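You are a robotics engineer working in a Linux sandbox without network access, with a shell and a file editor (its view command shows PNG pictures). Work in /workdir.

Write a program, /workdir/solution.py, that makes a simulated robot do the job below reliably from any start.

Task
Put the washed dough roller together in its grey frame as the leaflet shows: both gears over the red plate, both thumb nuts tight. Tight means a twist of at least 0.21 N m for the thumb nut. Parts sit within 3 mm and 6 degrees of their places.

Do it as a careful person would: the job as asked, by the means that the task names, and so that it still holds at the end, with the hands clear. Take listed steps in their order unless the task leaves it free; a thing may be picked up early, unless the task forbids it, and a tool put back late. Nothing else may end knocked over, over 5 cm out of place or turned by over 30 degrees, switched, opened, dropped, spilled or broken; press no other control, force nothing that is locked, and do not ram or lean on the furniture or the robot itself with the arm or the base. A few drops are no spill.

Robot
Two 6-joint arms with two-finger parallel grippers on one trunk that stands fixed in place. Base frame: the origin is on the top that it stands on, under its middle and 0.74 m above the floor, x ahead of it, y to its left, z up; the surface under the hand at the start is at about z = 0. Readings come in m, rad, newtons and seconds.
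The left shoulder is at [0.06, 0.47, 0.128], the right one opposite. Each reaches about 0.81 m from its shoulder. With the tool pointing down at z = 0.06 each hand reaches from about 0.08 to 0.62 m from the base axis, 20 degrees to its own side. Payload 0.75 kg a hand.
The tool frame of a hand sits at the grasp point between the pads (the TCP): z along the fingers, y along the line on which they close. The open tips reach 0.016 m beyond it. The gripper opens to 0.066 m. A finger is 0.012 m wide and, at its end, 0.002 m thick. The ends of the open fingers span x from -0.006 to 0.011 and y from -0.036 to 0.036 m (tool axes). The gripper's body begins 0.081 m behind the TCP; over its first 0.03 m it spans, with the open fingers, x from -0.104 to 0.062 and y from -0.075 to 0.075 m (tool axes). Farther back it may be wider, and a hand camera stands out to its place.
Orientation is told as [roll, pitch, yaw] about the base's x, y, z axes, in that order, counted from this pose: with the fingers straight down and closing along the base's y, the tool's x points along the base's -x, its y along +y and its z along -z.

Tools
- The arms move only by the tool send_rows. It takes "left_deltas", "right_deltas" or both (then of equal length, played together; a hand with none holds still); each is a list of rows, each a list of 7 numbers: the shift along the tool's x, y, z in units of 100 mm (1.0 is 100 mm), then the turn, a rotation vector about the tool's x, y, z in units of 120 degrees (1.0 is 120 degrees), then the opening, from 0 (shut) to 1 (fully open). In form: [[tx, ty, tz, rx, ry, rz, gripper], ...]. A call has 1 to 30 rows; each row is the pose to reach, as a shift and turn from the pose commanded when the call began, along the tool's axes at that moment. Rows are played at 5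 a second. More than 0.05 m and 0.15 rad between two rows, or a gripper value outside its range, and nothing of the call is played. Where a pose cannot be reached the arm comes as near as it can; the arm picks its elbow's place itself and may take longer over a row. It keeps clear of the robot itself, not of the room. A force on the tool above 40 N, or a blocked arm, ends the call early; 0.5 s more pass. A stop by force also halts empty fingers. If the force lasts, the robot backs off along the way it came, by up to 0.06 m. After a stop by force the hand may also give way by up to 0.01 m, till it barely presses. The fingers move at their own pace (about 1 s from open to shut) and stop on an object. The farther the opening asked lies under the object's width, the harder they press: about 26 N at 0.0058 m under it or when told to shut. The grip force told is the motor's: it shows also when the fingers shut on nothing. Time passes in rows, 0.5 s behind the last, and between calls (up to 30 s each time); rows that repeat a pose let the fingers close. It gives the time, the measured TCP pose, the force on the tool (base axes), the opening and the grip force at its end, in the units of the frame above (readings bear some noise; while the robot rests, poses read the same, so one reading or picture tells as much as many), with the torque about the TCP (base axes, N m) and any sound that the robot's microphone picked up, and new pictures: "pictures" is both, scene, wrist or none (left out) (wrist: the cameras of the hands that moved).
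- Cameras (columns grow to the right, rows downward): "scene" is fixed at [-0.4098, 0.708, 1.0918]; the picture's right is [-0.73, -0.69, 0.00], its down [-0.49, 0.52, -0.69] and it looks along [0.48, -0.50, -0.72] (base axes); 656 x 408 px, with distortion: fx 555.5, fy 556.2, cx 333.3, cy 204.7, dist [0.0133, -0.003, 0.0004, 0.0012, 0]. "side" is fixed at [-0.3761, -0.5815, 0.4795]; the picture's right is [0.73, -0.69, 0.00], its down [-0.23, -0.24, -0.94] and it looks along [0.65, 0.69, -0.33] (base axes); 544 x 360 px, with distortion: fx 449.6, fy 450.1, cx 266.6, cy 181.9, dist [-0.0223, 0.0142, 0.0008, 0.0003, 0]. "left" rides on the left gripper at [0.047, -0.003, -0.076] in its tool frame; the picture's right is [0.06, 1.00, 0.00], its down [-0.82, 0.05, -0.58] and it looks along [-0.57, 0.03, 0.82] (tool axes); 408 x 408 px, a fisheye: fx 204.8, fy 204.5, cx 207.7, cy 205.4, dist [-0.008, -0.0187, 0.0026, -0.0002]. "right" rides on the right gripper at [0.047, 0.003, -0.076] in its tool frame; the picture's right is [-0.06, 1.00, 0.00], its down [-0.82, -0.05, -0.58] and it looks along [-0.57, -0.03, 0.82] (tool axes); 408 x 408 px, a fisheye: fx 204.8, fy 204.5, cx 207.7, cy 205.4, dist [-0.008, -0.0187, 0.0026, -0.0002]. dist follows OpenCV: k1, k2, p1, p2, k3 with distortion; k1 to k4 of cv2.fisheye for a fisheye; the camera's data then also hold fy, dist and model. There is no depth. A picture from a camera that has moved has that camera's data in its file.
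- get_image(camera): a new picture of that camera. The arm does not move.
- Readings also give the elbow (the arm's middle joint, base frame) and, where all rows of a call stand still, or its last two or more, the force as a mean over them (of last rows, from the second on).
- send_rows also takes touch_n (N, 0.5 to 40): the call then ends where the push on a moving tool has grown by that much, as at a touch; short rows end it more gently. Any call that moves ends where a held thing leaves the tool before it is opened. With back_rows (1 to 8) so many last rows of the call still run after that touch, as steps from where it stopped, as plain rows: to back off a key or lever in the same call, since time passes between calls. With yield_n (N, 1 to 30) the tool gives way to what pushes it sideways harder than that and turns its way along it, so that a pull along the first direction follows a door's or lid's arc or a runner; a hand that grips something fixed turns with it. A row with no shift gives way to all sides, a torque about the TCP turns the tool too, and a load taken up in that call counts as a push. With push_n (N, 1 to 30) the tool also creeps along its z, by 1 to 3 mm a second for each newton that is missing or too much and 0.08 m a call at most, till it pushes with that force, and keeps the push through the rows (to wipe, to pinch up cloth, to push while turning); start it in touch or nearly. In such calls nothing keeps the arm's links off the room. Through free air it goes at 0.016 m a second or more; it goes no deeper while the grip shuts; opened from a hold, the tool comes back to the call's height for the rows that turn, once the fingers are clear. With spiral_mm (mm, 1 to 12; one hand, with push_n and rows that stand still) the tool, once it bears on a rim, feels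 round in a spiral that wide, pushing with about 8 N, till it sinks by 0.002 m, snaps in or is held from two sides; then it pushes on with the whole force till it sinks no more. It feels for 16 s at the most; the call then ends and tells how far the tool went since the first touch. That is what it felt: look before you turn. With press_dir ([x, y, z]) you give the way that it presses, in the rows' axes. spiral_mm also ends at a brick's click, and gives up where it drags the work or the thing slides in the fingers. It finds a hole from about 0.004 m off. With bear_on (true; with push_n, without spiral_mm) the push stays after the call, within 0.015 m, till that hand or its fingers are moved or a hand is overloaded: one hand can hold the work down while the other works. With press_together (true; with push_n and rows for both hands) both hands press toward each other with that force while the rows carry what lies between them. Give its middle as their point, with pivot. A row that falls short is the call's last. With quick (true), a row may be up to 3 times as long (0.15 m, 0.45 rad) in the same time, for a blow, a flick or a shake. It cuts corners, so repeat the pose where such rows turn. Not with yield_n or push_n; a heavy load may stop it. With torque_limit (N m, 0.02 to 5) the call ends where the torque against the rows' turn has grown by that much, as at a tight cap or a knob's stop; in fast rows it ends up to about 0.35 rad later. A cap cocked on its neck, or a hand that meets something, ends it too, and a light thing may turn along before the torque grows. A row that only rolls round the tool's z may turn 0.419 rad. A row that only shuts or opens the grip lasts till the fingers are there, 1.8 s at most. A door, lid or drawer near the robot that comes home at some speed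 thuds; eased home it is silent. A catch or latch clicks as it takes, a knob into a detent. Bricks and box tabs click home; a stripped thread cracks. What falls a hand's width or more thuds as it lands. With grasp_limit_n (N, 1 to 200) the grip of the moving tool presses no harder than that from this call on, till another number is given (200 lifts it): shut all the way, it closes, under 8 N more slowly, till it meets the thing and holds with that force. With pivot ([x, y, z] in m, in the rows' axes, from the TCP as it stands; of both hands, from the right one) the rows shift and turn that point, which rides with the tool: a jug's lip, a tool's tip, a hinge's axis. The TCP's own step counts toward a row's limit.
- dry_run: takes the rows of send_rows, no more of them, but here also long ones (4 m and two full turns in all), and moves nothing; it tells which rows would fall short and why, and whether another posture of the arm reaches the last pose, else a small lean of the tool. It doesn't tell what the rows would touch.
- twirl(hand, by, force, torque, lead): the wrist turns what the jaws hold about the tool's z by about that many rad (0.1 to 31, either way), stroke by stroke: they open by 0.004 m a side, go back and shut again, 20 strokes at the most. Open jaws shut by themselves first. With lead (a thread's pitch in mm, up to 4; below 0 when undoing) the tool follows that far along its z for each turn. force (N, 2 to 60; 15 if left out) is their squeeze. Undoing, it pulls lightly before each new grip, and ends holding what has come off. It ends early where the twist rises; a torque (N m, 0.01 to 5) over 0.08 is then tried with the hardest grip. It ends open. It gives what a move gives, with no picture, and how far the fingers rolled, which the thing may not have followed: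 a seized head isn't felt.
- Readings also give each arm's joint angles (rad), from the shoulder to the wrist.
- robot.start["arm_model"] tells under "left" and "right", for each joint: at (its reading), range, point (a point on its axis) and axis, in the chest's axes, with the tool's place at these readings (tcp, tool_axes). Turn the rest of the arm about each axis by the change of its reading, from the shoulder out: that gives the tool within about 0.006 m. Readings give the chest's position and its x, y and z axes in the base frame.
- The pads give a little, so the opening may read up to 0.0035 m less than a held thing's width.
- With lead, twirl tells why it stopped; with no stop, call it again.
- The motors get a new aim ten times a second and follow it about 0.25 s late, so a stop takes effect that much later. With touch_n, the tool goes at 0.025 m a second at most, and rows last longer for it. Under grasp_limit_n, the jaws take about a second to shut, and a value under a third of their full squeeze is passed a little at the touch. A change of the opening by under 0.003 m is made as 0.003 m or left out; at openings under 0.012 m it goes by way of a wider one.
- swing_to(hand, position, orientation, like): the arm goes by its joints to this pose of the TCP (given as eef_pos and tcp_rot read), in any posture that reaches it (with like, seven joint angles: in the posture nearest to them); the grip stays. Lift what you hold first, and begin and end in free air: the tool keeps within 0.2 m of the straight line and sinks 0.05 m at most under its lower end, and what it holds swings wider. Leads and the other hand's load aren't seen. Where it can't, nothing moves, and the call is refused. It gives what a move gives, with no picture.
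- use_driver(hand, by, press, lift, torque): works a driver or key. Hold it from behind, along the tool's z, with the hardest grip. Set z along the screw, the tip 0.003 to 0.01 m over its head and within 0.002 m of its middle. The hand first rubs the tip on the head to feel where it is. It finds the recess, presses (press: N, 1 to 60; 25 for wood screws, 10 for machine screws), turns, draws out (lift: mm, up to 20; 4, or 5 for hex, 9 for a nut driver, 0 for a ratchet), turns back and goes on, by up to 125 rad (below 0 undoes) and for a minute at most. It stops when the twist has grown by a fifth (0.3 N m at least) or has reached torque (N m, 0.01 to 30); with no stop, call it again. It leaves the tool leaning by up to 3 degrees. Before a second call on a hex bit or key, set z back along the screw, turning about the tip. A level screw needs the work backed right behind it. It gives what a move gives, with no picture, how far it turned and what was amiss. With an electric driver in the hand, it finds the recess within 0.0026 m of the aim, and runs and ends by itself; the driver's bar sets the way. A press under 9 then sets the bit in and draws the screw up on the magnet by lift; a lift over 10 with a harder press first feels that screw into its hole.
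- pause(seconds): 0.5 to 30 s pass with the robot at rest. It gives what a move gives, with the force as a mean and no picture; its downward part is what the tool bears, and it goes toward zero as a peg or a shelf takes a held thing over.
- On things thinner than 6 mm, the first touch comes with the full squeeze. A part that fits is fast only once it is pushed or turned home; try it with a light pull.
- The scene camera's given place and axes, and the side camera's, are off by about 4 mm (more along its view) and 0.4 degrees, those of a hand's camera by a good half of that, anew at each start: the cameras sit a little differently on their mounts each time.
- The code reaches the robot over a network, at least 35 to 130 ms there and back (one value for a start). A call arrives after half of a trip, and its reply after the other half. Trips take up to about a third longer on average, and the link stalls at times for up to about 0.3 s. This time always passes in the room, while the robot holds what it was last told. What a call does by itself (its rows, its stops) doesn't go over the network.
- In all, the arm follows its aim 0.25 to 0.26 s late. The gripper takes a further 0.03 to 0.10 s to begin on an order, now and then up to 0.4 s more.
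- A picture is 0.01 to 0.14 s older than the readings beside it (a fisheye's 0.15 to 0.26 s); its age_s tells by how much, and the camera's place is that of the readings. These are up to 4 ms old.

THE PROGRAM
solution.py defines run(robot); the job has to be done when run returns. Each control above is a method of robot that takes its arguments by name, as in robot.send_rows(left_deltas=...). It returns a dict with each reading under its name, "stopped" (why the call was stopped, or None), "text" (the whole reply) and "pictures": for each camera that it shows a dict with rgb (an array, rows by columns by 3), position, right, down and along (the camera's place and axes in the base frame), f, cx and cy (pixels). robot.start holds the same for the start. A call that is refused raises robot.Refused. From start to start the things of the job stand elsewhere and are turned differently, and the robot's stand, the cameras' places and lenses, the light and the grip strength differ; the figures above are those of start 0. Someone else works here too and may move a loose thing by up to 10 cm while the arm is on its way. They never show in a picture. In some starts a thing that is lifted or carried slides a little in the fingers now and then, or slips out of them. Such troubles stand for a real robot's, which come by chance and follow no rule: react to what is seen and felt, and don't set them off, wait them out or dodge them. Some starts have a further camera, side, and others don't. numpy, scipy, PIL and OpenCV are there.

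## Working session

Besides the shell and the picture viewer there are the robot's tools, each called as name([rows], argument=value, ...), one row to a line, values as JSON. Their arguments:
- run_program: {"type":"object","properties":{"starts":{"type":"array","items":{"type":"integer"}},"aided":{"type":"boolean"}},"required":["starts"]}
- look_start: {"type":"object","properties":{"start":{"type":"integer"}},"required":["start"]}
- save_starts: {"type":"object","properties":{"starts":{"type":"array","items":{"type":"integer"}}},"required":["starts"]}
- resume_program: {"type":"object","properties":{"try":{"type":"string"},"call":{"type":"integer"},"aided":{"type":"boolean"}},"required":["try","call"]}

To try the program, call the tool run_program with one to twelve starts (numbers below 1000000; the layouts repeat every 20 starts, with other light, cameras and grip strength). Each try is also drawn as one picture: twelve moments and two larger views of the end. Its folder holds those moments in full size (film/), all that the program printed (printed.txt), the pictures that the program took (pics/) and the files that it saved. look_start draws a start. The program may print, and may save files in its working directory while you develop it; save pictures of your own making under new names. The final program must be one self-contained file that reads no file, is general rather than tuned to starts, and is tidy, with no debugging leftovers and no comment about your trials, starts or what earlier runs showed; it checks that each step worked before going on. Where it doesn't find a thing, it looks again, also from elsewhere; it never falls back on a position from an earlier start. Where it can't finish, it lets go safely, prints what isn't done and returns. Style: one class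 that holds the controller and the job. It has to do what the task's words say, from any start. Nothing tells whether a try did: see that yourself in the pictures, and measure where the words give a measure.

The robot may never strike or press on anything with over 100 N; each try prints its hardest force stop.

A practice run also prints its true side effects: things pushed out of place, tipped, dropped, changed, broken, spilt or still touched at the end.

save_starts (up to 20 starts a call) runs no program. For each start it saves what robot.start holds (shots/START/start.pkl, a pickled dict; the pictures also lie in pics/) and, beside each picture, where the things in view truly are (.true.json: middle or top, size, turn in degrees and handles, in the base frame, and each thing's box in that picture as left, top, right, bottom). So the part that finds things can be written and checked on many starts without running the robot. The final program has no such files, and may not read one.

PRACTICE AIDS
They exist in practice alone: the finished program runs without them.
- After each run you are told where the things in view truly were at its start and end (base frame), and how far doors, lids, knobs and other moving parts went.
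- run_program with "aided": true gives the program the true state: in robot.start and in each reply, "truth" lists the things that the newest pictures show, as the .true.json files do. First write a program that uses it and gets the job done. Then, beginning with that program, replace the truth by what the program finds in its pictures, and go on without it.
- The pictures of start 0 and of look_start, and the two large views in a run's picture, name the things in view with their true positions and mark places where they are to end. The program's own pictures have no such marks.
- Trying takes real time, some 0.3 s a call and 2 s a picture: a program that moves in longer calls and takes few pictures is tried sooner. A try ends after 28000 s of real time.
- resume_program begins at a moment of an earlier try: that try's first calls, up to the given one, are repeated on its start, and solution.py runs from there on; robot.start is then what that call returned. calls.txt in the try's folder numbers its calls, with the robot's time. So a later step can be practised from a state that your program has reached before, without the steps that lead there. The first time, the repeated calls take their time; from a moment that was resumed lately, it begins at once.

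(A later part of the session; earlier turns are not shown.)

```bash
cd /workdir && cat src/e_job.py
```

```text
# ---------------------------------------------------------------- the job

GOOD_MATCH, SURE_MATCH = 0.5, 0.62
MOST_MOVES, MOST_SEARCHES = 60, 7
LOOK_HEIGHT = 45 * MM
JAW_ROOM = 14 * MM
ROLL = np.eye(6)[5]
TIGHT, TWIST, TWIST_DOUBT = 0.21, 0.29, 0.03
# Offsets in millimetres at which a part is offered to its seat, one after the other.
OFFERS = [(0, 0), (0, 0), (0.9, 0), (-0.9, 0), (0, 0.9), (0, -0.9)]
SEATED_SLACK = (0.8 * MM, 0.8 * MM, 2 * MM, 2.5 * DEG, 1.5 * DEG, 1 * DEG)
HELD_SLACK = (1.5 * MM, 0.8 * MM, 1.5 * MM, 1.2 * DEG, 1.5 * DEG, 1.2 * DEG)
# Ways to start or end a journey: how far up, how far away from the frame, and how far the arm leans back.
CLIMBS = [(0, 0, 0), (0.02, 0, 0), (0.04, 0, 0), (0.04, 0.015, 0), (0, 0, 0.15), (0.07, 0, 0), (0.07, 0.03, 0),
          (0.04, 0, 0.2), (0.11, 0, 0), (0.11, 0.04, 0), (0, 0, 0.45), (0.08, 0.03, 0.25), (0.14, 0.04, 0.3)]
# Places from which an arm looks round: x, y toward its own side, z, yaw toward the other side, pitch.
FIRST_LOOKS = [(0.29, 0.09, 0.27, 0, 0), (0.25, 0.13, 0.26, 90, 0), (0.27, 0.09, 0.26, 0, 28)]
LATER_LOOKS = [(0.17, 0.11, 0.23, -30, 0), (0.22, 0.27, 0.19, 75, 10), (0.22, 0.31, 0.22, 0, 0),
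               (0.37, 0.27, 0.19, 110, 5), (0.43, 0.32, 0.22, 0, 22), (0.38, 0.11, 0.24, 20, 8)]
OUTER_LOOKS = [(0.42, 0.5, 0.22, 20, 22), (0.33, 0.66, 0.22, -30, 10), (0.33, 0.5, 0.22, -100, 10),
               (0.1, 0.17, 0.25, 110, 0)]


def is_home(offset, share=1.0):
    """Whether a measured shift and turn from a seat lie safely within a share of what is allowed."""
    return norm(offset[:3]) < share * 2.7 * MM and norm(offset[3:]) < share * 5 * DEG


def middle_of(part):
    return apply(part.pose, part.kind.shape.centre)


def straight_up(rise=LOOK_HEIGHT):
    """A path of shifts away from a grasp."""
    return [Z * 5 * MM, Z * rise]


def clear_rise(part):
    """How far a loose part has to be lifted to come clear."""
    return max(LOOK_HEIGHT, part.aloft * (0.15 - apply(part.pose, part.kind.skin)[:, 2].min()))


def slant(kind, pose):
    """The angle by which a part is out of upright."""
    return min(np.arccos(np.clip((pose @ alike)[2, 2], -1, 1)) for alike in kind.alike)


def stands_free(part):
    return not part.aloft and slant(part.kind, part.pose) < 0.2


def from_above(grasp):
    """Whether a grasp serves to stand its part upright on the table."""
    return grasp.tool[2, 2] < -0.6


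def halo(kind, spot):
    """The space that a part may take up whose colour shows at about a spot."""
    reach = norm(kind.shape.corners - kind.patch.centre).max()
    return solid([cylinder(reach / MM + 5, 0, (spot[2] + min(reach, 0.04)) / MM)]), rigid(spot * [1, 1, 0])


def printed(colour):
    """The piece of the leaflet whose print could be taken for a part of a colour."""
    return LEAFLET_STAND if colour == 'black' else LEAFLET_TOP


def bodies(parts, without):
    return [(part.kind.body, part.pose) for part in parts if not any(part is other for other in without)]


class Assembler:
    """Controls both arms and puts the dough roller together."""

    def __init__(self, robot):
        self.robot = robot
        self.arms = [make_arm(robot.start, name) for name in ('right', 'left')]
        self.frame = self.leaflet = self.rest = None
        self.loose, self.seated, self.sightings, self.barred, self.tumbled = [], [], [], [], set()
        self.shrouds, self.shaken, self.searches = [], False, 0
        self.random = np.random.default_rng(0)
        self.take_reading(robot.start)
        for arm in self.arms:
            arm.aim = arm.q
            self.find_mount(arm, robot.start)

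    # ------------------------------------------------------------ talking to the robot

    def take_reading(self, reply):
        for arm in self.arms:
            roll = -arm.outward * reply[arm.name + '_joint angles'][6]
            arm.q = solve_joints(arm, read_tool(reply, arm.name), roll)
            arm.tool = true_tool(arm, arm.q)
            arm.width, arm.force = reply[arm.name + '_gripper_width'], reply[arm.name + '_ft_force']
            arm.torque = -forward(arm, arm.q)[:3, 2] @ reply[arm.name + '_torque']

    def command(self, arm, name, **arguments):
        """Makes a call that moves an arm, and tells whether it ran to its end."""
        reply = getattr(self.robot, name)(**arguments)
        self.take_reading(reply)
        arm.parked = False
        if reply['stopped'] or 'out of reach' in reply['text']:
            log('STOP', name, notes(reply['text']), 'at', arm.tool[:3, 3] / MM, 'w', arm.width / MM)  #D
            arm.aim, arm.aim_known = arm.q + self.lag(arm, arm.q, np.zeros(6)), False
        if arm.part and arm.width < 0.3 * arm.grasp.width:
            raise InterruptedError('the part has slipped out of the fingers')
        return not reply['stopped']

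    def lag(self, arm, q, way):
        return (arm.lag * lag_terms(arm, q, way)).sum(1)

    def send(self, arm, aims, pace=0.14):
        """Plays joint aims as rows, with as many rows between them as the row limits call for."""
        rows, last = [], arm.aim
        for aim in aims:
            count = int(np.abs(aim - last).max() / 3) + 1
            while True:
                steps = np.linspace(last, aim, count + 1)
                poses = [forward(arm, q) for q in steps]
                moves = np.array([twist(inverse(a) @ b) for a, b in zip(poses, poses[1:])])
                excess = max(norm(moves[:, :3]).max() / 0.035, norm(moves[:, 3:]).max() / pace)
                if excess <= 1:
                    break
                count = int(count * excess) + 1
            rows += list(steps[1:])
            last = aim
        rows.append(last)
        batch = int(3.1 / pace)
        for first in range(0, len(rows), batch):
            back = inverse(forward(arm, arm.aim))
            deltas = [[*(twist(back @ forward(arm, q)) / np.repeat([0.1, 120 * DEG], 3)).tolist(), arm.grip]
                      for q in rows[first:first + batch]]
            arm.aim = rows[first:first + batch][-1]
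            if not self.command(arm, 'send_rows', **{arm.name + '_deltas': deltas}):
                return False
        return True

    def follow(self, arm, path, free=True):
        """Drives the joints along a path, leading each by the lag that it is known to show."""
        self.regain_aim(arm)
        aims, here, way = [], arm.q, np.zeros(6)
        for q in path:
            moving = np.abs(q - here) > 7e-4
            way, here = np.where(moving, np.sign(q - here), way), np.where(moving, q, here)
            aims.append(here + self.lag(arm, here, way))
        done = self.send(arm, aims)
        note('move', arm=arm.name, aim=arm.aim, q=arm.q, want=here, way=way, free=free, known=arm.aim_known, part=arm.part and arm.part.kind.name, load=lag_terms(arm, arm.q, way)[:, 1], n=len(path))  #D
        if free and arm.aim_known:
            learn_lag(arm, way)
        return done

    def line(self, arm, goal, step=10 * MM, free=True):
        """Moves the tool straight to a true pose."""
        move = twist(inverse(arm.tool) @ goal)
        count = int(max(norm(move[:3]) / step, norm(move[3:]) / 0.1)) + 1
        return self.follow(arm, [joints_for(arm, between(arm.tool, goal, (k + 1) / count), arm.q[5])
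                                 for k in range(count)], free)

    def miss(self, arm, goal, point):
        """What the point of the tool lacks of its place at the goal: shift and turn in the base frame."""
        return np.r_[apply(goal, point) - apply(arm.tool, point), twist(goal @ inverse(arm.tool))[3:]]

    def settle(self, arm, goal, point, slack, tries=8, free=True):
        """Nudges single joints until a point of the tool is within the slack of its place at the goal."""
        for count in range(tries + 1):
            miss = self.miss(arm, goal, point) / slack
            if np.abs(miss).max() < 1 or count == tries:
                break
            slopes = jacobian(arm, arm.q, apply(forward(arm, arm.q), point)) / np.c_[list(slack)]
            step = best_nudge(slopes, miss)
            if not step.any():
                step = best_nudge(slopes, 4 * miss) / 4
            if not self.follow(arm, [arm.q + step], free):
                break
        log('  settle', count, self.miss(arm, goal, point) / ([MM] * 3 + [DEG] * 3))  #D
        return np.abs(miss).max() < 1

    def set_jaws(self, arm, opening):
        """Opens or shuts the jaws with every joint eased off."""
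        self.follow(arm, [arm.q])
        arm.grip = float(np.clip(opening / FULL_OPENING, 0, 1))
        self.send(arm, [arm.aim, arm.aim])

    def regain_aim(self, arm):
        """After a stop the commanded pose is unknown; a swing on the spot sets it anew."""
        if not arm.aim_known:
            aim = arm.q + self.lag(arm, arm.q, np.zeros(6))
            tool = forward(arm, aim) @ TOOL_DOWN
            like = np.insert(aim * [-arm.outward, 1, 1, -arm.outward, 1, -arm.outward], 2, 0)
            arm.aim, arm.aim_known = aim, True
            try:
                self.command(arm, 'swing_to', hand=arm.name, position=tool[:3, 3].tolist(), like=like.tolist(),
                             orientation=Rotation.from_matrix(tool[:3, :3]).as_euler('xyz').tolist())
            except self.robot.Refused:
                log('! swing refused', traceback.format_exc()[-200:])  #D
                arm.aim, arm.aim_known = arm.q, False

    # ------------------------------------------------------------ getting about

    def fixtures(self, *without):
        """The frame with what is seated in it, the leaflet and the feet of the arms."""
        things = [(FRAME, self.frame), (LEAFLET_STAND, self.leaflet)] + bodies(self.seated, without)
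        things += [(FOOT, rigid(arm.shoulder * [1, 1, 0])) for arm in self.arms]
        return [thing for thing in things if thing[1] is not None]

    def scenery(self, *without):
        return self.fixtures(*without) + bodies(self.loose, without) + [(REST, self.rest)] * (self.rest is not None)

    def bounds(self):
        return [(WALL, self.leaflet)] * (self.leaflet is not None) + [(TRUNK, np.eye(4))]

    def obstacles(self, *without):
        return self.scenery(*without) + self.bounds() + self.shrouds

    @contextmanager
    def keeping_off(self, spaces):
        """Keeps the hands out of some spaces for a while."""
        before, self.shrouds = self.shrouds, self.shrouds + spaces
        yield
        self.shrouds = before

    def climbs(self, arm, q):
        """Ways up from some joints, as lists of joints, lowest first: straight, slanting outward, leaning back."""
        tool = forward(arm, q)
        outward = unit((tool - (np.eye(4) if self.frame is None else self.frame))[:3, 3] * [1, 1, 0])
        for up, out, lean in CLIMBS:
            shifts = np.linspace(np.zeros(3), Z * up + outward * out, int(up / 0.02) + 1)
            steps = [solve_joints(arm, rigid(shift) @ tool, q[5]) for shift in shifts]
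            steps.append(steps[-1] + lean * np.array([0, -1, 0, 0, 0.6, 0]))
            yield list(within_range(arm, steps, q))

    def route(self, arm, end):
        """Joints along the lowest way to the joints `end` that keeps clear of everything."""
        points = hand_points(arm.width)[::3]
        if arm.part:
            points = np.vstack([points, apply(arm.held, arm.part.kind.skin)])
        things, floor = self.obstacles(), 0.045 if self.leaflet is not None else 0.18

        def room(q):
            tool = forward(arm, q + arm.errors[:6])
            placed = apply(tool, points)
            return min(clearance(placed, things), placed[:, 2].min() - floor), tool[:3, 3]

        def lack(path, enough=np.inf):
            """The most that a path lacks of the room wanted, which grows with the distance from its ends."""
            most = 0.0
            for a, b in zip(path, path[1:]):
                for q in np.linspace(a, b, int(np.abs(b - a) @ JOINT_SWEEP / 0.02) + 2)[1:]:
                    if most < enough:
                        gap, place = room(q)
                        wanted = min(0.022, *(g - 2 * MM + 0.2 * norm(place - p) for g, p in ends))
                        most = max(most, wanted - gap + 6 * max(0, min(wanted, 2 * MM) - gap))
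            return most

        def best_link(climbs, via):
            links = [(max(most, lack([path[-1], via], least)), path) for most, path in climbs[::3] if most < least]
            return min(links, key=lambda link: link[0], default=(np.inf, None))

        ends, least, best = [room(arm.q), room(end)], np.inf, None
        ups, downs = ([(lack(path), path) for path in self.climbs(arm, q)] for q in (arm.q, end))
        for i, j in sorted(itertools.product(range(len(CLIMBS)), repeat=2), key=sum):
            (up_lack, up), (down_lack, down) = ups[i], downs[j]
            if max(up_lack, down_lack) < least - MM:
                most = max(up_lack, down_lack, lack([up[-1], down[-1]], least - MM))
                if most < least - MM:
                    least, best = most, up[1:] + down[::-1]
        for spread in np.linspace(0.15, 0.5, 100):
            if least > 12 * MM:
                via = within_range(arm, self.random.normal((arm.q + end) / 2, spread), end)
                (up_lack, up), (down_lack, down) = best_link(ups, via), best_link(downs, via)
                if max(up_lack, down_lack) < least - MM:
                    least, best = max(up_lack, down_lack), up[1:] + [via] + down[::-1]
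        if least > 4 * MM: log('  route short by', round(least / MM, 1), 'ends', [round(g / MM, 1) for g, p in ends], 'gap', round(min(clearance(apply(forward(arm, q + arm.errors[:6]), points), things) for a, b in zip(best, best[1:]) for q in np.linspace(a, b, 25)) / MM, 1))  #D
        return best

    def travel(self, arm, goal):
        """Goes through free air to a true tool pose, once the other arm is out of the way."""
        for other in self.arms:
            if other is not arm:
                self.park(other)
        self.go(arm, joints_for(arm, goal))

    def go(self, arm, end):
        for _ in range(3):
            if self.follow(arm, self.route(arm, end)):
                return
            self.line(arm, raised(arm.tool, 0.03), free=False)
        raise RuntimeError('the %s hand is blocked on its way' % arm.name)

    def park(self, arm):
        if not arm.parked:
            self.go(arm, joints_for(arm, hand_pose([0.3, 0.5 * arm.outward, 0.26])))
            arm.parked = True

    # ------------------------------------------------------------ calibration

    def find_mount(self, arm, start):
        """Finds where the hand camera really sits from the fingers in its picture."""
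        view = make_view(start['pictures'][arm.name])
        arm.told_mount = inverse(read_tool(start, arm.name)) @ view.pose
        mounts, contrast, lines = [], np.hypot(norm(view.dx), norm(view.dy)), finger_lines(arm.width)
        for shift in itertools.product(np.array([-6, -2, 2, 6]) * MM, repeat=3):
            view.pose = rigid(shift) @ arm.told_mount
            found = fit_points(view, lambda motion: lines, rigid(view.pose[:3, 3]), [4 * MM] * 3 + [0.003] * 3,
                               (5, 5, 4, 3, 2, 1.5, 1, 1, 0.8, 0.7, 0.7))
            view.pose = inverse(found.motion) @ view.pose
            mounts.append((found.quality * lookup(contrast, project(view, lines[0])).mean(), view.pose))
        arm.mount = max(mounts, key=lambda entry: entry[0])[1]
        arm.lens = {key: vars(view)[key] for key in ('fisheye', 'focal', 'centre', 'dist', 'usable')}

    def look(self, arm):
        picture = self.robot.get_image(camera=arm.name)['pictures'][arm.name]
        view = make_view(picture)
        arm.q = view.q = solve_joints(arm, view.pose @ inverse(arm.told_mount), arm.q[5])
        return self.place_view(arm, view)

    def place_view(self, arm, view):
        """Gives a picture that was just taken the true places of its camera and of the fingers."""
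        arm.tool, view.pose = true_tool(arm, view.q), true_camera(arm, view.q, arm.errors)
        view.fingers = [(FINGERS[side], arm.tool @ rigid(Y * side * arm.width / 2)) for side in FINGERS]
        view.fingers.append((RAIL, arm.tool))
        return view

    def search_frame(self, view):
        """The frame's fit in a picture from an arm that is not calibrated yet."""
        fits = []
        for _, pixel in blobs(colour_masks(view)['red'])[:3]:
            plate = rigid(at_height(view, pixel, RED_PLATE[2]))
            poses = [plate @ turn(Z, yaw * DEG) @ rigid(-RED_PLATE) for yaw in range(0, 360, 6)]
            for _, pose, middle in rank(view, FRAME, poses, reach=18, blur=2.5)[:3]:
                fits.append(self.fit_frame(view, slid(view, FRAME, pose, middle), rough=True))
        return max(fits, key=lambda found: found.quality * found.shown ** 0.5, default=None)

    def fit_frame(self, view, pose, hiders=(), rough=False):
        slack, spreads = [4 * MM] * 3 + [0.012] * 3, (5, 4, 3, 2, 1.5, 1.2, 1, 0.8, 0.7)
        if rough:
            slack, spreads = [0.02] * 3 + [0.06] * 3, (9, 8, 7, 6, 5, 4) + spreads
        return fit(view, FRAME, pose, slack, hiders, rigid(view.pose[:3, 3]), spreads)

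    def sight_frame(self, arm, view):
        """Adds a view of the frame to the calibration of an arm."""
        known = sum(sighting.arm is arm for sighting in self.sightings)
        found = self.fit_frame(view, self.frame, rough=known < 3) if known else self.search_frame(view)
        log('  sight', arm.name, found and (round(found.quality, 2), round(found.shown, 2), twist(inverse(found.centre) @ found.motion @ found.centre) * 1e3))  #D
        if found: snap('sight', view, [(FRAME, found.pose)])  #D
        if found is None or found.quality < 0.5 or found.shown < 0.4:
            return
        doubt = np.linalg.inv(found.information + np.eye(6)) + np.diag([0.6 * MM] * 3 + [0.002] * 3) ** 2
        self.sightings.append(Bunch(arm=arm, q=view.q, weight=np.linalg.cholesky(np.linalg.inv(doubt)).T,
                                    before=inverse(found.centre) @ view.pose,
                                    after=inverse(found.pose) @ found.centre))
        if self.frame is None:
            self.frame = found.pose
        self.calibrate()
        self.place_view(arm, view)

    def calibrate(self):
        """Finds the errors of both arms, and the frame's place, that agree best with all sightings."""
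        def unpack(values):
            errors = {arm.name: values[15 * k:15 * k + 15] * ERROR_SPREAD for k, arm in enumerate(self.arms)}
            return errors, rigid([*values[30:32] * 0.01, 0], Z * values[32] * 0.03)

        def misses(values):
            errors, frame = unpack(values)
            return np.concatenate([values[:30]] + [
                s.weight @ twist(s.before @ inverse(true_camera(s.arm, s.q, errors[s.arm.name])) @ frame @ s.after)
                for s in self.sightings])

        values = np.r_[np.concatenate([arm.errors / ERROR_SPREAD for arm in self.arms]),
                       self.frame[:2, 3] / 0.01, np.arctan2(self.frame[1, 0], self.frame[0, 0]) / 0.03]
        for tolerance in (1e3, 10, 3, 3):
            now = misses(values)
            slopes = np.transpose([misses(values + step) - now for step in np.eye(33) * 1e-4]) / 1e-4
            weights = (1 + (now / tolerance) ** 2) ** -0.25
            values -= np.linalg.lstsq(slopes * weights[:, None], now * weights, rcond=None)[0]
        errors, frame = unpack(values)
        for arm in self.arms:
            arm.errors = errors[arm.name]
        self.shift_all(frame @ inverse(self.frame))
        self.cal_residual = misses(values)[30:].reshape(-1, 6)  #D

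    def shift_all(self, shift):
        """Moves the frame, and with it all that has been measured beside it."""
        self.frame, self.leaflet, self.rest = (pose if pose is None else shift @ pose
                                               for pose in (self.frame, self.leaflet, self.rest))
        for part in self.loose:
            part.pose = shift @ part.pose

    def find_leaflet(self, views):
        """Finds the leaflet, which stands somewhere beyond the frame and faces the robot."""
        poses = [rigid(self.frame[:3, 3] + [x, y, 0], -Z * np.pi / 2)
                 for x in np.arange(0.12, 0.32, 0.008) for y in np.arange(-0.16, 0.17, 0.008)]
        scores = {id(pose): 0.0 for pose in poses}
        for view in views:
            for score, pose, _ in rank(view, LEAFLET, poses, [(FRAME, self.frame)], blur=2.5, alike=True):
                scores[id(pose)] += score
        pose = max(poses, key=lambda pose: scores[id(pose)])
        fits = [fit(view, LEAFLET, pose, (0.01, 0.01, MM, 0.002, 0.002, 0.04), [(FRAME, self.frame)],
                    spreads=(6, 5, 4, 3, 2, 1.5, 1, 1)) for view in views]
        best = max(fits, key=lambda found: found.quality * found.shown)
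        log('leaflet', twist(best.pose) * 1e3, [(round(f.quality, 2), round(f.shown, 2)) for f in fits])  #D
        if best.quality > 0.4:
            self.leaflet = best.pose
```

```bash
cd /workdir && cat src/f_track.py src/g_plan.py
```

```text
    # ------------------------------------------------------------ keeping track of the loose parts

    def wanting(self, kind):
        return len(self.free_seats(kind))

    def all_seen(self, kind, score=0.0):
        """Whether as many loose parts of a kind are known, with more than a score, as are still wanted."""
        return sum(part.kind is kind and part.score > score for part in self.loose) >= self.wanting(kind)

    def unlist(self, part):
        self.loose = [other for other in self.loose if other is not part]
        self.seated = [other for other in self.seated if other is not part]

    def free_seats(self, kind):
        return [seat for seat in kind.seats if not any(part.seat is seat for part in self.seated)]

    def notice(self, view, far=0.42, sought=None):
        """Brings the list of loose parts up to date with a picture. Returns the pose of the part sought."""
        eye, seen, doubted = view.pose[:3, 3], None, []
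        for part in list(self.loose):
            span, hiders = norm(part.pose[:3, 3] - eye), self.scenery(part)
            if part is sought or (span < far and not part.aloft
                                  and visible_edges(view, part.kind.shape, part.pose, hiders)[1] > 0.7):
                unsure = part is sought and part.kind.name in self.tumbled and part.kind.handwheel is None
                found = (refind_either_way if unsure else refind)(view, part.kind, part.pose, hiders)
                fits = found.score > GOOD_MATCH or part is sought and found.quality > 0.65
                if not fits and (part is sought or found.area > 60 and found.filled < 0.3 and found.quality < 0.55):
                    log('  unlist', part.kind.name, part.pose[:2, 3] / MM, round(found.quality, 2), round(found.filled, 2), round(found.score, 2))  #D
                    self.unlist(part)
                elif part is sought or span < part.span + 0.03:
                    part.score = max(found.score, GOOD_MATCH)
                    if fits:
                        part.pose, part.span = grounded(view, part.kind.shape, found), span
                    if part is sought:
                        seen = found.pose
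                    elif part.score < SURE_MATCH:
                        doubted.append(part)
        for colour in ('brass', 'green', 'blue', 'black'):
            known = [(printed(colour) if shape is LEAFLET_STAND else shape, pose)
                     for shape, pose in self.scenery(*doubted) if shape is not REST]
            for area, pixel in blobs(colour_masks(view)[colour] & ~widened(silhouette(view, known), 2)):
                place = at_height(view, pixel, 0.015)
                if norm(place - eye) < far and clearance(place[None], self.bounds()) > 0:
                    self.add_part(view, colour, area, pixel, self.scenery(*doubted))
        rollers = [part.pose for part in self.loose if part.kind.handwheel is not None and part.pose[2, 3] > 0.029]
        if len(rollers) == 2 and abs(norm(rollers[0][:3, 3] - rollers[1][:3, 3]) - 0.09) < 0.01:
            middle = between(*rollers, 0.5)
            self.rest = rigid(middle[:3, 3] * [1, 1, 0], Z * np.arctan2(middle[1, 0], middle[0, 0]))
        snap('notice', view, [(part.kind.shape, part.pose) for part in self.loose], self.fixtures())  #D
        return seen

    def add_part(self, view, colour, area, pixel, hiders):
        """Lists the part that a patch of colour turns out to be."""
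        matches = [(identify(view, kind, area, pixel, hiders, [kind.laid] + kind.rests * (kind.name in self.tumbled)),
                    kind) for kind in STEPS if kind.colour == colour and self.wanting(kind)]
        matches = [(found, kind) for found, kind in matches if found and found.score > GOOD_MATCH and found.shown > 0.6]
        if matches:
            found, kind = max(matches, key=lambda pair: pair[0].score)
            self.enlist(Bunch(kind=kind, pose=grounded(view, kind.shape, found), score=found.score, aloft=False,
                              span=norm(found.pose[:3, 3] - view.pose[:3, 3])))

    def enlist(self, part):
        """Lists a loose part in place of poorer finds at its spot, unless it can't be there."""
        skin = apply(part.pose, part.kind.skin)
        rivals = [other for other in self.loose if norm(middle_of(other) - middle_of(part)) < 15 * MM
                  or clearance(skin, [(other.kind.body, other.pose)]) < -1.4 * MM]
        if has_room(part.kind, part.pose, self.fixtures()) and all(
                other.score < part.score or other.kind is part.kind and other.span > part.span + 0.03
                for other in rivals):
            for other in rivals:
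                self.unlist(other)
            self.loose.append(part)

    def look_from(self, arm, x, y, z, yaw, pitch):
        """The view from one of an arm's looking places, or None if the hand can't go there."""
        tool = hand_pose([x, y * arm.outward, z], -arm.outward * yaw * DEG, pitch * DEG)
        if strain(arm, tool) < np.inf and clearance(apply(tool, hand_points(arm.width)), self.obstacles()) > 0.025:
            self.travel(arm, tool)
            return self.look(arm)
        return None

    def vantages(self, part, pitches):
        """Arms and tool poses from which a part and its height show well, best first."""
        shape, hiders, things = part.kind.shape, self.scenery(part), self.obstacles()
        middle, handy, ranking = middle_of(part), min(self.arms, key=lambda arm: arm.parked), []
        for arm, yaw, pitch in itertools.product(self.arms, range(0, 360, 45), pitches):
            for span in (0.14, 0.16, 0.19, 0.23, 0.29):
                tool = hand_pose(middle, yaw * DEG, pitch * DEG)
                tool[:3, 3] -= apply(tool @ arm.mount, Z * span) - middle
                cost = strain(arm, tool) + 20 * (arm is not handy)
                hand = apply(tool, hand_points(FULL_OPENING)[::2])
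                if cost < 32 and min(clearance(hand, things), hand[:, 2].min() - 0.042) > 0.014:
                    view = Bunch(pose=tool @ arm.mount, fingers=[], **arm.lens)
                    index, share = visible_edges(view, shape, part.pose, hiders, 80)
                    points = apply(part.pose, shape.points[index])
                    pixels, normals = edge_pixels(view, points, shape.along[index] @ part.pose[:3, :3].T)
                    shifts = ((project(view, points + Z * MM) - pixels) * normals).sum(1)
                    ranking.append((share ** 2 * (shifts @ shifts) / (len(index) + 1) / (1 + cost / 20), arm, tool))
                    break
        return [entry[1:] for entry in sorted(ranking, key=lambda entry: -entry[0])]

    def stray_spots(self, kind, views):
        """Where a part could lie and the views show its colour, with nothing known to account for that."""
        parts = self.loose + self.seated
        known = [(part.kind.patch, part.pose) for part in parts if part.kind.colour == kind.colour]
        known.append((printed(kind.colour), self.leaflet))
        if kind.colour == 'black':
            known += [(HANDWHEEL, part.pose) for part in parts if part.kind.handwheel] + [(FRAME_WALLS, self.frame)]
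            known += [thing for thing in self.scenery() if thing[0] is FOOT or thing[0] is REST]
        known = [thing for thing in known if thing[1] is not None]
        spots = coloured_spots(views, kind.colour, self.scenery() + self.bounds(), known)
        return [spot for spot in spots if min(norm((spot - arm.shoulder)[:2]) for arm in self.arms) > 0.125
                and clearance(spot[None], self.scenery(), spot[2]) < kind.shape.radius + 0.01]

    def views_of(self, part, most, pitches=(-25, -10, 5)):
        """Views of a part from different sides, taken one after the other."""
        sights = []
        for arm, tool in self.vantages(part, pitches):
            sight = unit(apply(tool, arm.mount[:3, 3]) - middle_of(part))
            if len(sights) < most and all(sight @ other < np.cos(25 * DEG) for other in sights):
                sights.append(sight)
                arm.grip = 1.0
                self.travel(arm, tool)
                yield self.square_up(self.look(arm))

    def inspect(self, kind, spot):
        """Looks closely at a spot that shows a part's colour, and lists the part if it is there and no shadow."""
        part = Bunch(kind=kind, pose=rigid(spot - kind.shape.centre), span=0.0)
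        with self.keeping_off([halo(kind, spot)]):
            views = list(self.views_of(part, 5))
        if len(views) < 2:
            return
        spot = next((other for other in self.stray_spots(kind, views) if norm(other - spot) < 0.04), spot)
        part.score, part.pose = locate(views, kind, spot, self.scenery())
        log('! inspect', kind.name, spot / MM, len(views), round(part.score, 2), part.pose is not None and (middle_of(part) / MM, part.pose[2, :3]))  #D
        for k, view in enumerate(views): snap('inspect', view, [(kind.shape, part.pose)] * (part.pose is not None), self.scenery(), k + 1 - len(views))  #D
        if part.score > (SURE_MATCH if kind.colour == 'black' else GOOD_MATCH):
            if kind.handwheel is not None:
                part.pose = part.pose @ turn(X, np.arctan2(-part.pose[2, 1], part.pose[2, 2]))
            part.aloft = clearance(apply(part.pose, kind.skin) * [1, 1, 0] + Z * 4 * MM, [(FRAME, self.frame)]) < 0
            self.enlist(part)
            self.adopt(part)

    def look_again(self, arm, part):
        """Takes a fresh look at the place of a part that couldn't be taken, and at its neighbours."""
        spot = apply(part.pose, part.kind.patch.centre)
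        self.line(arm, raised(arm.tool, 0.025))
        with self.keeping_off([halo(part.kind, spot)]):
            for view in self.views_of(part, 2):
                self.notice(view, 0.3)
        if part.kind.name in self.tumbled:
            self.inspect(part.kind, spot)

    def adopt(self, part):
        """Counts a part as set in if it has dropped right into a free seat."""
        for seat, alike in itertools.product(self.free_seats(part.kind), part.kind.alike):
            if not part.kind.pitch and is_home(twist(inverse(self.frame @ seat @ alike) @ part.pose)):
                log('! adopted', part.kind.name)  #D
                self.unlist(part)
                part.way = min(self.ways_to_seat(part.kind, seat).values(), key=lambda way: way.cost)
                part.pose, part.seat = self.frame @ seat, seat
                return self.seated.append(part)
        return None

    def square_up(self, view):
        """Corrects the place of a view by the frame, if that shows in it."""
        shift = self.frame @ inverse(self.frame_in(view, self.scenery()))
        view.pose, view.fingers = shift @ view.pose, [(shape, shift @ pose) for shape, pose in view.fingers]
        return view

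    def search(self, kind):
        """Looks for the parts of a kind, keeping well above the frame if a large one may have fallen on it."""
        self.searches += 1
        if self.searches > MOST_SEARCHES:
            raise RuntimeError('no %s was found' % kind.name)
        arms = sorted(self.arms, key=lambda arm: arm.parked)
        self.park(arms[0])
        with self.keeping_off([(SHROUD, self.frame)] if kind.name in self.tumbled and kind.shape.radius > 0.05 else []):
            self.look_over(kind, arms)

    def look_over(self, kind, arms):
        """Looks over the table and the frame again, until all parts of a kind that are wanted have been seen."""
        self.loose, views, tried = [part for part in self.loose if part.kind is not kind], [], []
        for arm in arms:
            for place in FIRST_LOOKS + LATER_LOOKS + OUTER_LOOKS:
                view = self.look_from(arm, *place)
                if view is not None:
                    views.append(self.square_up(view))
                    self.notice(view)
                if self.all_seen(kind, SURE_MATCH):
                    return
            checkpoint(self, 'search', (kind, len(views)))  #D
            for spot in self.stray_spots(kind, views)[:4]:
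                if not self.all_seen(kind, GOOD_MATCH) and all(norm(spot - other) > 0.015 for other in tried):
                    tried.append(spot)
                    self.inspect(kind, spot)
            if self.all_seen(kind, GOOD_MATCH):
                return

    def survey(self):
        """Calibrates both arms on the frame and lists all that lies on the table."""
        if self.frame is not None: return  #D
        for arm in self.arms:
            views = []
            for place in FIRST_LOOKS + LATER_LOOKS:
                view = self.look_from(arm, *place) if self.leaflet is not None or place[0] < 0.3 else None
                if view is None:
                    continue
                self.sight_frame(arm, view)
                if sum(sighting.arm is arm for sighting in self.sightings) < 3:
                    views.append(view)
                    continue
                if self.leaflet is None:
                    for earlier in views:
                        earlier.pose = true_camera(arm, earlier.q, arm.errors)
                    self.find_leaflet(views + [view])
                self.notice(view)
            if sum(sighting.arm is arm for sighting in self.sightings) < 3:
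                raise RuntimeError('the frame was not found')
        report_survey(self)  #D

    # ------------------------------------------------------------ planning

    def choices(self, kind, allowed=lambda grasp: True):
        return {(arm.name, index): Bunch(arm=arm, grasp=grasp)
                for arm in self.arms for index, grasp in enumerate(kind.grasps) if allowed(grasp)}

    def ways_to_hold(self, kind, pose, things, among, rise=LOOK_HEIGHT, drops=(0.0,)):
        """For each choice of arm and grasp that suits a part at a pose: its cost, the part's turn and its drop."""
        ways = {}
        for key, choice in among.items():
            arm, grasp = choice.arm, choice.grasp
            for count, alike in enumerate(kind.alike):
                tool = pose @ alike @ grasp.tool
                if tool[2, 2] > -np.cos(61 * DEG):
                    continue
                cost = (max(strain(arm, tool), strain(arm, raised(tool, rise))) + kind.lean_cost * count
                        + 5 * (1 + tool[2, 2]))
                for drop, room in itertools.product(drops, (JAW_ROOM, JAW_ROOM / 2)):
                    least = ways[key].cost if key in ways else np.inf
                    total = cost + drop / (4 * MM) + 3 * (room < JAW_ROOM)
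                    if total < least:
                        total += crowding(raised(tool, drop), min(grasp.width + room, FULL_OPENING), things)
                    if total < least:
                        ways[key] = Bunch(arm=arm, grasp=grasp, cost=total, alike=alike, drop=drop, room=room)
        return ways

    def ways_to_seat(self, kind, seat):
        return self.ways_to_hold(kind, self.frame @ seat, self.fixtures() + self.bounds(),
                                 self.choices(kind, lambda grasp: grasp.seats), kind.hover, kind.drops)

    def way_out(self, part, tool, opening, rise, things, carried):
        """Shifts by which a hand at a part gets out and up, aside first if need be; None if there is no way."""
        hand, skin = apply(tool, hand_points(opening)), apply(part.pose, part.kind.skin)
        checks = [(hand, things + [(part.kind.body, part.pose)], 0.5 * MM)]
        checks += [(skin, things, min(clearance(skin, things), 0) - 1.5 * MM)] * carried
        asides = [-tool[:3, 2]] + [unit(side * self.frame[:3, k] + Z / 4) for side in (1, -1) for k in (0, 1)]
        for step in [Z * 5 * MM] + [aside * length for length in (0.012, 0.03, 0.06) for aside in asides]:
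            corners = [0 * Z, step, step + Z * max(rise - step[2], 0)]
            shifts = np.vstack([np.linspace(a, b, int(norm(b - a) / 0.008) + 2) for a, b in zip(corners, corners[1:])])
            if all(clearance(points + shift, others, 2 * MM) > least
                   for shift in shifts for points, others, least in checks):
                return corners[1:] if norm(step) < 6 * MM else [unit(step) * 5 * MM] + corners[1:]
        return None

    def rate_pinch(self, part, tool, opening, things):
        """A way to take a part with the tool at a pose, costed by all that speaks against it; None if it is none."""
        kind, local = part.kind, inverse(part.pose) @ tool
        met = bite(kind, local, opening) if 0.013 < opening <= FULL_OPENING else None
        if met is None:
            return None
        arm = min(self.arms, key=lambda arm: strain(arm, tool))
        gap = min(clearance(apply(tool, hand_points(opening)), things, 3 * MM), apply(tool, PINCH)[2] - 3 * MM)
        lever = norm((apply(tool, PINCH) - middle_of(part))[:2]) * (0.1 + kind.mass)
        cost = 25 + met.flaw + (0.15 * abs(met.middle) + 0.6 * lever - 3 * gap) / MM + strain(arm, tool) / 5
        centred = local @ rigid(Y * met.middle)
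        return Bunch(arm=arm, grasp=Bunch(tool=centred, width=met.width, cost=0.0), cost=cost, tool=tool, gap=gap,
                     alike=local @ inverse(centred), room=opening - met.width)

    def improvise(self, part, things):
        """Ways to take a part that lies awkwardly, found by climbing from random pinches on its top."""
        random, skin, ways = self.random, apply(part.pose, part.kind.skin), []
        things = things + [(part.kind.body, part.pose)]
        for point in random.choice(skin[skin[:, 2] > np.percentile(skin[:, 2], 35)], 15000):
            tool = (hand_pose(point - Z * 4 * MM, random.uniform(0, 2 * np.pi))
                    @ rigid(rotvec=random.normal(0, (0.15, 0.4, 0))) @ rigid(-PINCH))
            met = bite(part.kind, inverse(part.pose) @ tool, random.uniform(0.013, 0.1))
            if met and met.flaw < random.uniform(1, 8):
                ways.append(self.rate_pinch(part, tool @ rigid(Y * met.middle), met.width + 10 * MM, things))
        for size in np.geomspace(1, 0.2, 14):
            ways = sorted(filter(None, ways), key=lambda way: way.cost)[:int(60 * size)]
            for k in list(range(len(ways))) * 12:
                step = random.normal(0, size, 7) * [2 * MM, MM, MM, 3 * DEG, 3 * DEG, 3 * DEG, 1.5 * MM]
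                way = self.rate_pinch(part, ways[k].tool @ about(rigid(PINCH), rigid(step[:3], step[3:6])),
                                      ways[k].grasp.width + ways[k].room + step[6], things)
                if way and way.cost < ways[k].cost:
                    ways[k] = way
        log('  improvised', [(round(way.cost), round(way.gap / MM, 1), round(way.grasp.width / MM)) for way in ways[:4]])  #D
        return {(way.arm.name, -1 - k): way for k, way in enumerate(ways) if way.gap > 0.6 * MM}

    def with_way_out(self, part, ways, things):
        """Those of the ways to hold a part by which it can be drawn out, each with its path."""
        for way in ways.values():
            tool, opening = part.pose @ way.alike @ way.grasp.tool, min(way.grasp.width + way.room, FULL_OPENING)
            way.path = self.way_out(part, tool, opening, clear_rise(part), things, True)
            way.cost += strain(way.arm, rigid(way.path[-1]) @ tool) + 2 * (len(way.path) - 2) if way.path else np.inf
        return {key: way for key, way in ways.items() if way.cost < np.inf}

    def ways_to_take(self, part, *without):
        """The ways to hold a loose part where it lies, each with its way out."""
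        things = self.obstacles(part, *without)
        ways = self.ways_to_hold(part.kind, part.pose, things, self.choices(part.kind))
        if ways and stands_free(part):
            for way in ways.values():
                way.path = straight_up()
            return ways
        ways = self.with_way_out(part, ways, things)
        if len(ways) < 3:
            ways.update(self.with_way_out(part, self.improvise(part, things), things))
        return ways

    def best_pair(self, picks, places):
        """The cheapest grasp that serves at both ends of a move."""
        plans = [Bunch(pick=picks[key], place=places[key], spot=None,
                       cost=picks[key].cost + places[key].cost + picks[key].grasp.cost)
                 for key in picks if key in places]
        return min(plans, key=lambda plan: plan.cost, default=None)

    def free_spots(self, part, rests):
        """For places on the table, handiest first, the poses in which a part has room there."""
        things, used = self.obstacles(part) + self.barred, []
        poses = [pose for rest in rests for pose in headings(part.kind, rest, 30)]
        spots = [np.array([x, y, 0]) for x in np.arange(0.1, 0.5, 0.02) for y in np.arange(-0.36, 0.37, 0.02)]
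        room = [clearance(spot + cylinder(20, 5, 30) * MM, things, 0.07) for spot in spots]
        remote = [max(norm(spot[:2] - arm.shoulder[:2]) for arm in self.arms) for spot in spots]
        for k in np.argsort(np.subtract(remote, np.multiply(room, 3))):
            if room[k] > 0.012 and all(norm(spots[k] - spot) > 0.05 for spot in used):
                placed = [rigid(spots[k] - apply(pose, part.kind.shape.centre) * [1, 1, 0]) @ pose for pose in poses]
                placed = [pose for pose in placed if clearance(apply(pose, part.kind.skin[::2]), things) > 0.014]
                if placed:
                    used.append(spots[k])
                    yield placed

    def awkwardness(self, kind, pose, ways):
        """The cost of a pose from which a part can't go to its seat: its slant, and the trouble of righting it."""
        righting = [way.cost + 10 * (1 + way.grasp.tool[2, 2]) for way in ways.values() if from_above(way.grasp)]
        return 30 + 30 * slant(kind, pose) + min(righting + [30]) * (slant(kind, pose) > 0.5)

    def relay(self, part, picks, places):
        """A move to a spot from which the part can go straight to its seat, or where it lies less awkwardly."""
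        kind, things, best, awry = part.kind, self.obstacles(part), None, slant(part.kind, part.pose)
        now = np.inf if part.aloft else self.awkwardness(kind, part.pose, picks)
        rests = [rest for rest in kind.rests if part.aloft or slant(kind, rest) < awry + 0.5]
        among = {**picks, **places, **self.choices(kind, lambda grasp: awry > 0.5 and from_above(grasp))}
        for count, poses in enumerate(itertools.islice(self.free_spots(part, rests), 14)):
            if best and count >= (3 if best.cost < 18 + 30 * awry else 7):
                break
            for pose in poses:
                plan = self.best_pair(picks, self.ways_to_hold(kind, pose, things, picks))
                if plan and (best is None or plan.cost < best.cost):
                    there = self.ways_to_hold(kind, pose, things, among)
                    onward, then = self.best_pair(there, places), self.awkwardness(kind, pose, there)
                    plan.spot, plan.cost = pose, plan.cost + (min(onward.cost, then) if onward else then)
                    if (onward or then < now - 8) and (best is None or plan.cost < best.cost):
                        best = plan
        return best

    def bring_near(self, part, picks):
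        """A move to a spot where more grasps suit a part than where it lies."""
        kind, things, every, plans = part.kind, self.obstacles(part), self.choices(part.kind), []
        now = len(self.ways_to_hold(kind, part.pose, things, every))
        for poses in itertools.islice(self.free_spots(part, kind.rests), 8):
            for pose in poses if len(plans) < 12 else ():
                plan = self.best_pair(picks, self.ways_to_hold(kind, pose, things, picks))
                if plan:
                    plan.spot, plan.gain = pose, len(self.ways_to_hold(kind, pose, things, every)) - now
                    plans += [plan] * (plan.gain > 0)
        return max(plans, key=lambda plan: plan.gain - plan.cost, default=None)

    def make_room(self, part):
        """A move that takes away a neighbour which keeps the hands from a part."""
        for other in sorted(self.loose, key=lambda other: norm(other.pose[:3, 3] - part.pose[:3, 3]))[1:5]:
            if self.ways_to_take(part, other):
                picks = self.ways_to_take(other)
                plan = self.relay(other, picks, picks)
                if plan:
                    plan.part = other
                    log('PLAN room', other.kind.name, other.pose[:3, 3] / MM, 'via', plan.spot[:2, 3] / MM)  #D
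                    return plan
        return None

    def plan(self, kind):
        """The next move for a kind of part: straight to a seat if that is easy, else to a better spot."""
        seats = self.free_seats(kind)
        parts = sorted((part for part in self.loose if part.kind is kind), key=lambda part: -part.score)[:len(seats)]
        parts = [part for part in parts if part.aloft] or parts
        picks, places = [self.ways_to_take(part) for part in parts], [self.ways_to_seat(kind, seat) for seat in seats]
        direct = {(p, s): self.best_pair(picks[p], places[s]) for p in range(len(parts)) for s in range(len(seats))}
        costs = {key: min(plan.cost, 60) if plan else 60 for key, plan in direct.items()}
        for p, s in sorted(costs, key=lambda key: (costs[key] + costs.get((1 - key[0], 1 - key[1]), 0), costs[key])):
            plan = direct[p, s]
            if costs[p, s] > 24 and picks[p]:
                other = self.relay(parts[p], picks[p], places[s])
                if not plan or other and other.cost + 10 < plan.cost:
                    plan = other or self.bring_near(parts[p], picks[p])
            if plan:
                plan.part, plan.seat = parts[p], seats[s]
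                log('PLAN', kind.name, plan.pick.arm.name, 'from', parts[p].pose[:3, 3] / MM, 'to', seats[s][:2, 3] / MM, 'via', None if plan.spot is None else (plan.spot[:2, 3] / MM, plan.spot[2, :3]), 'cost %.1f=%.1f+%.1f+%.1f' % (plan.cost, plan.pick.cost, plan.place.cost, plan.pick.grasp.cost), 'tilt', round(np.degrees(np.arccos(min(1, -(parts[p].pose @ plan.pick.alike @ plan.pick.grasp.tool)[2, 2])))), 'drop', plan.place.drop / MM)  #D
                return plan
        log('NO PLAN', kind.name, len(parts), [len(p) for p in picks], [len(p) for p in places])  #D
        return next(filter(None, (self.make_room(part) for part, ways in zip(parts, picks) if not ways)), None)
```

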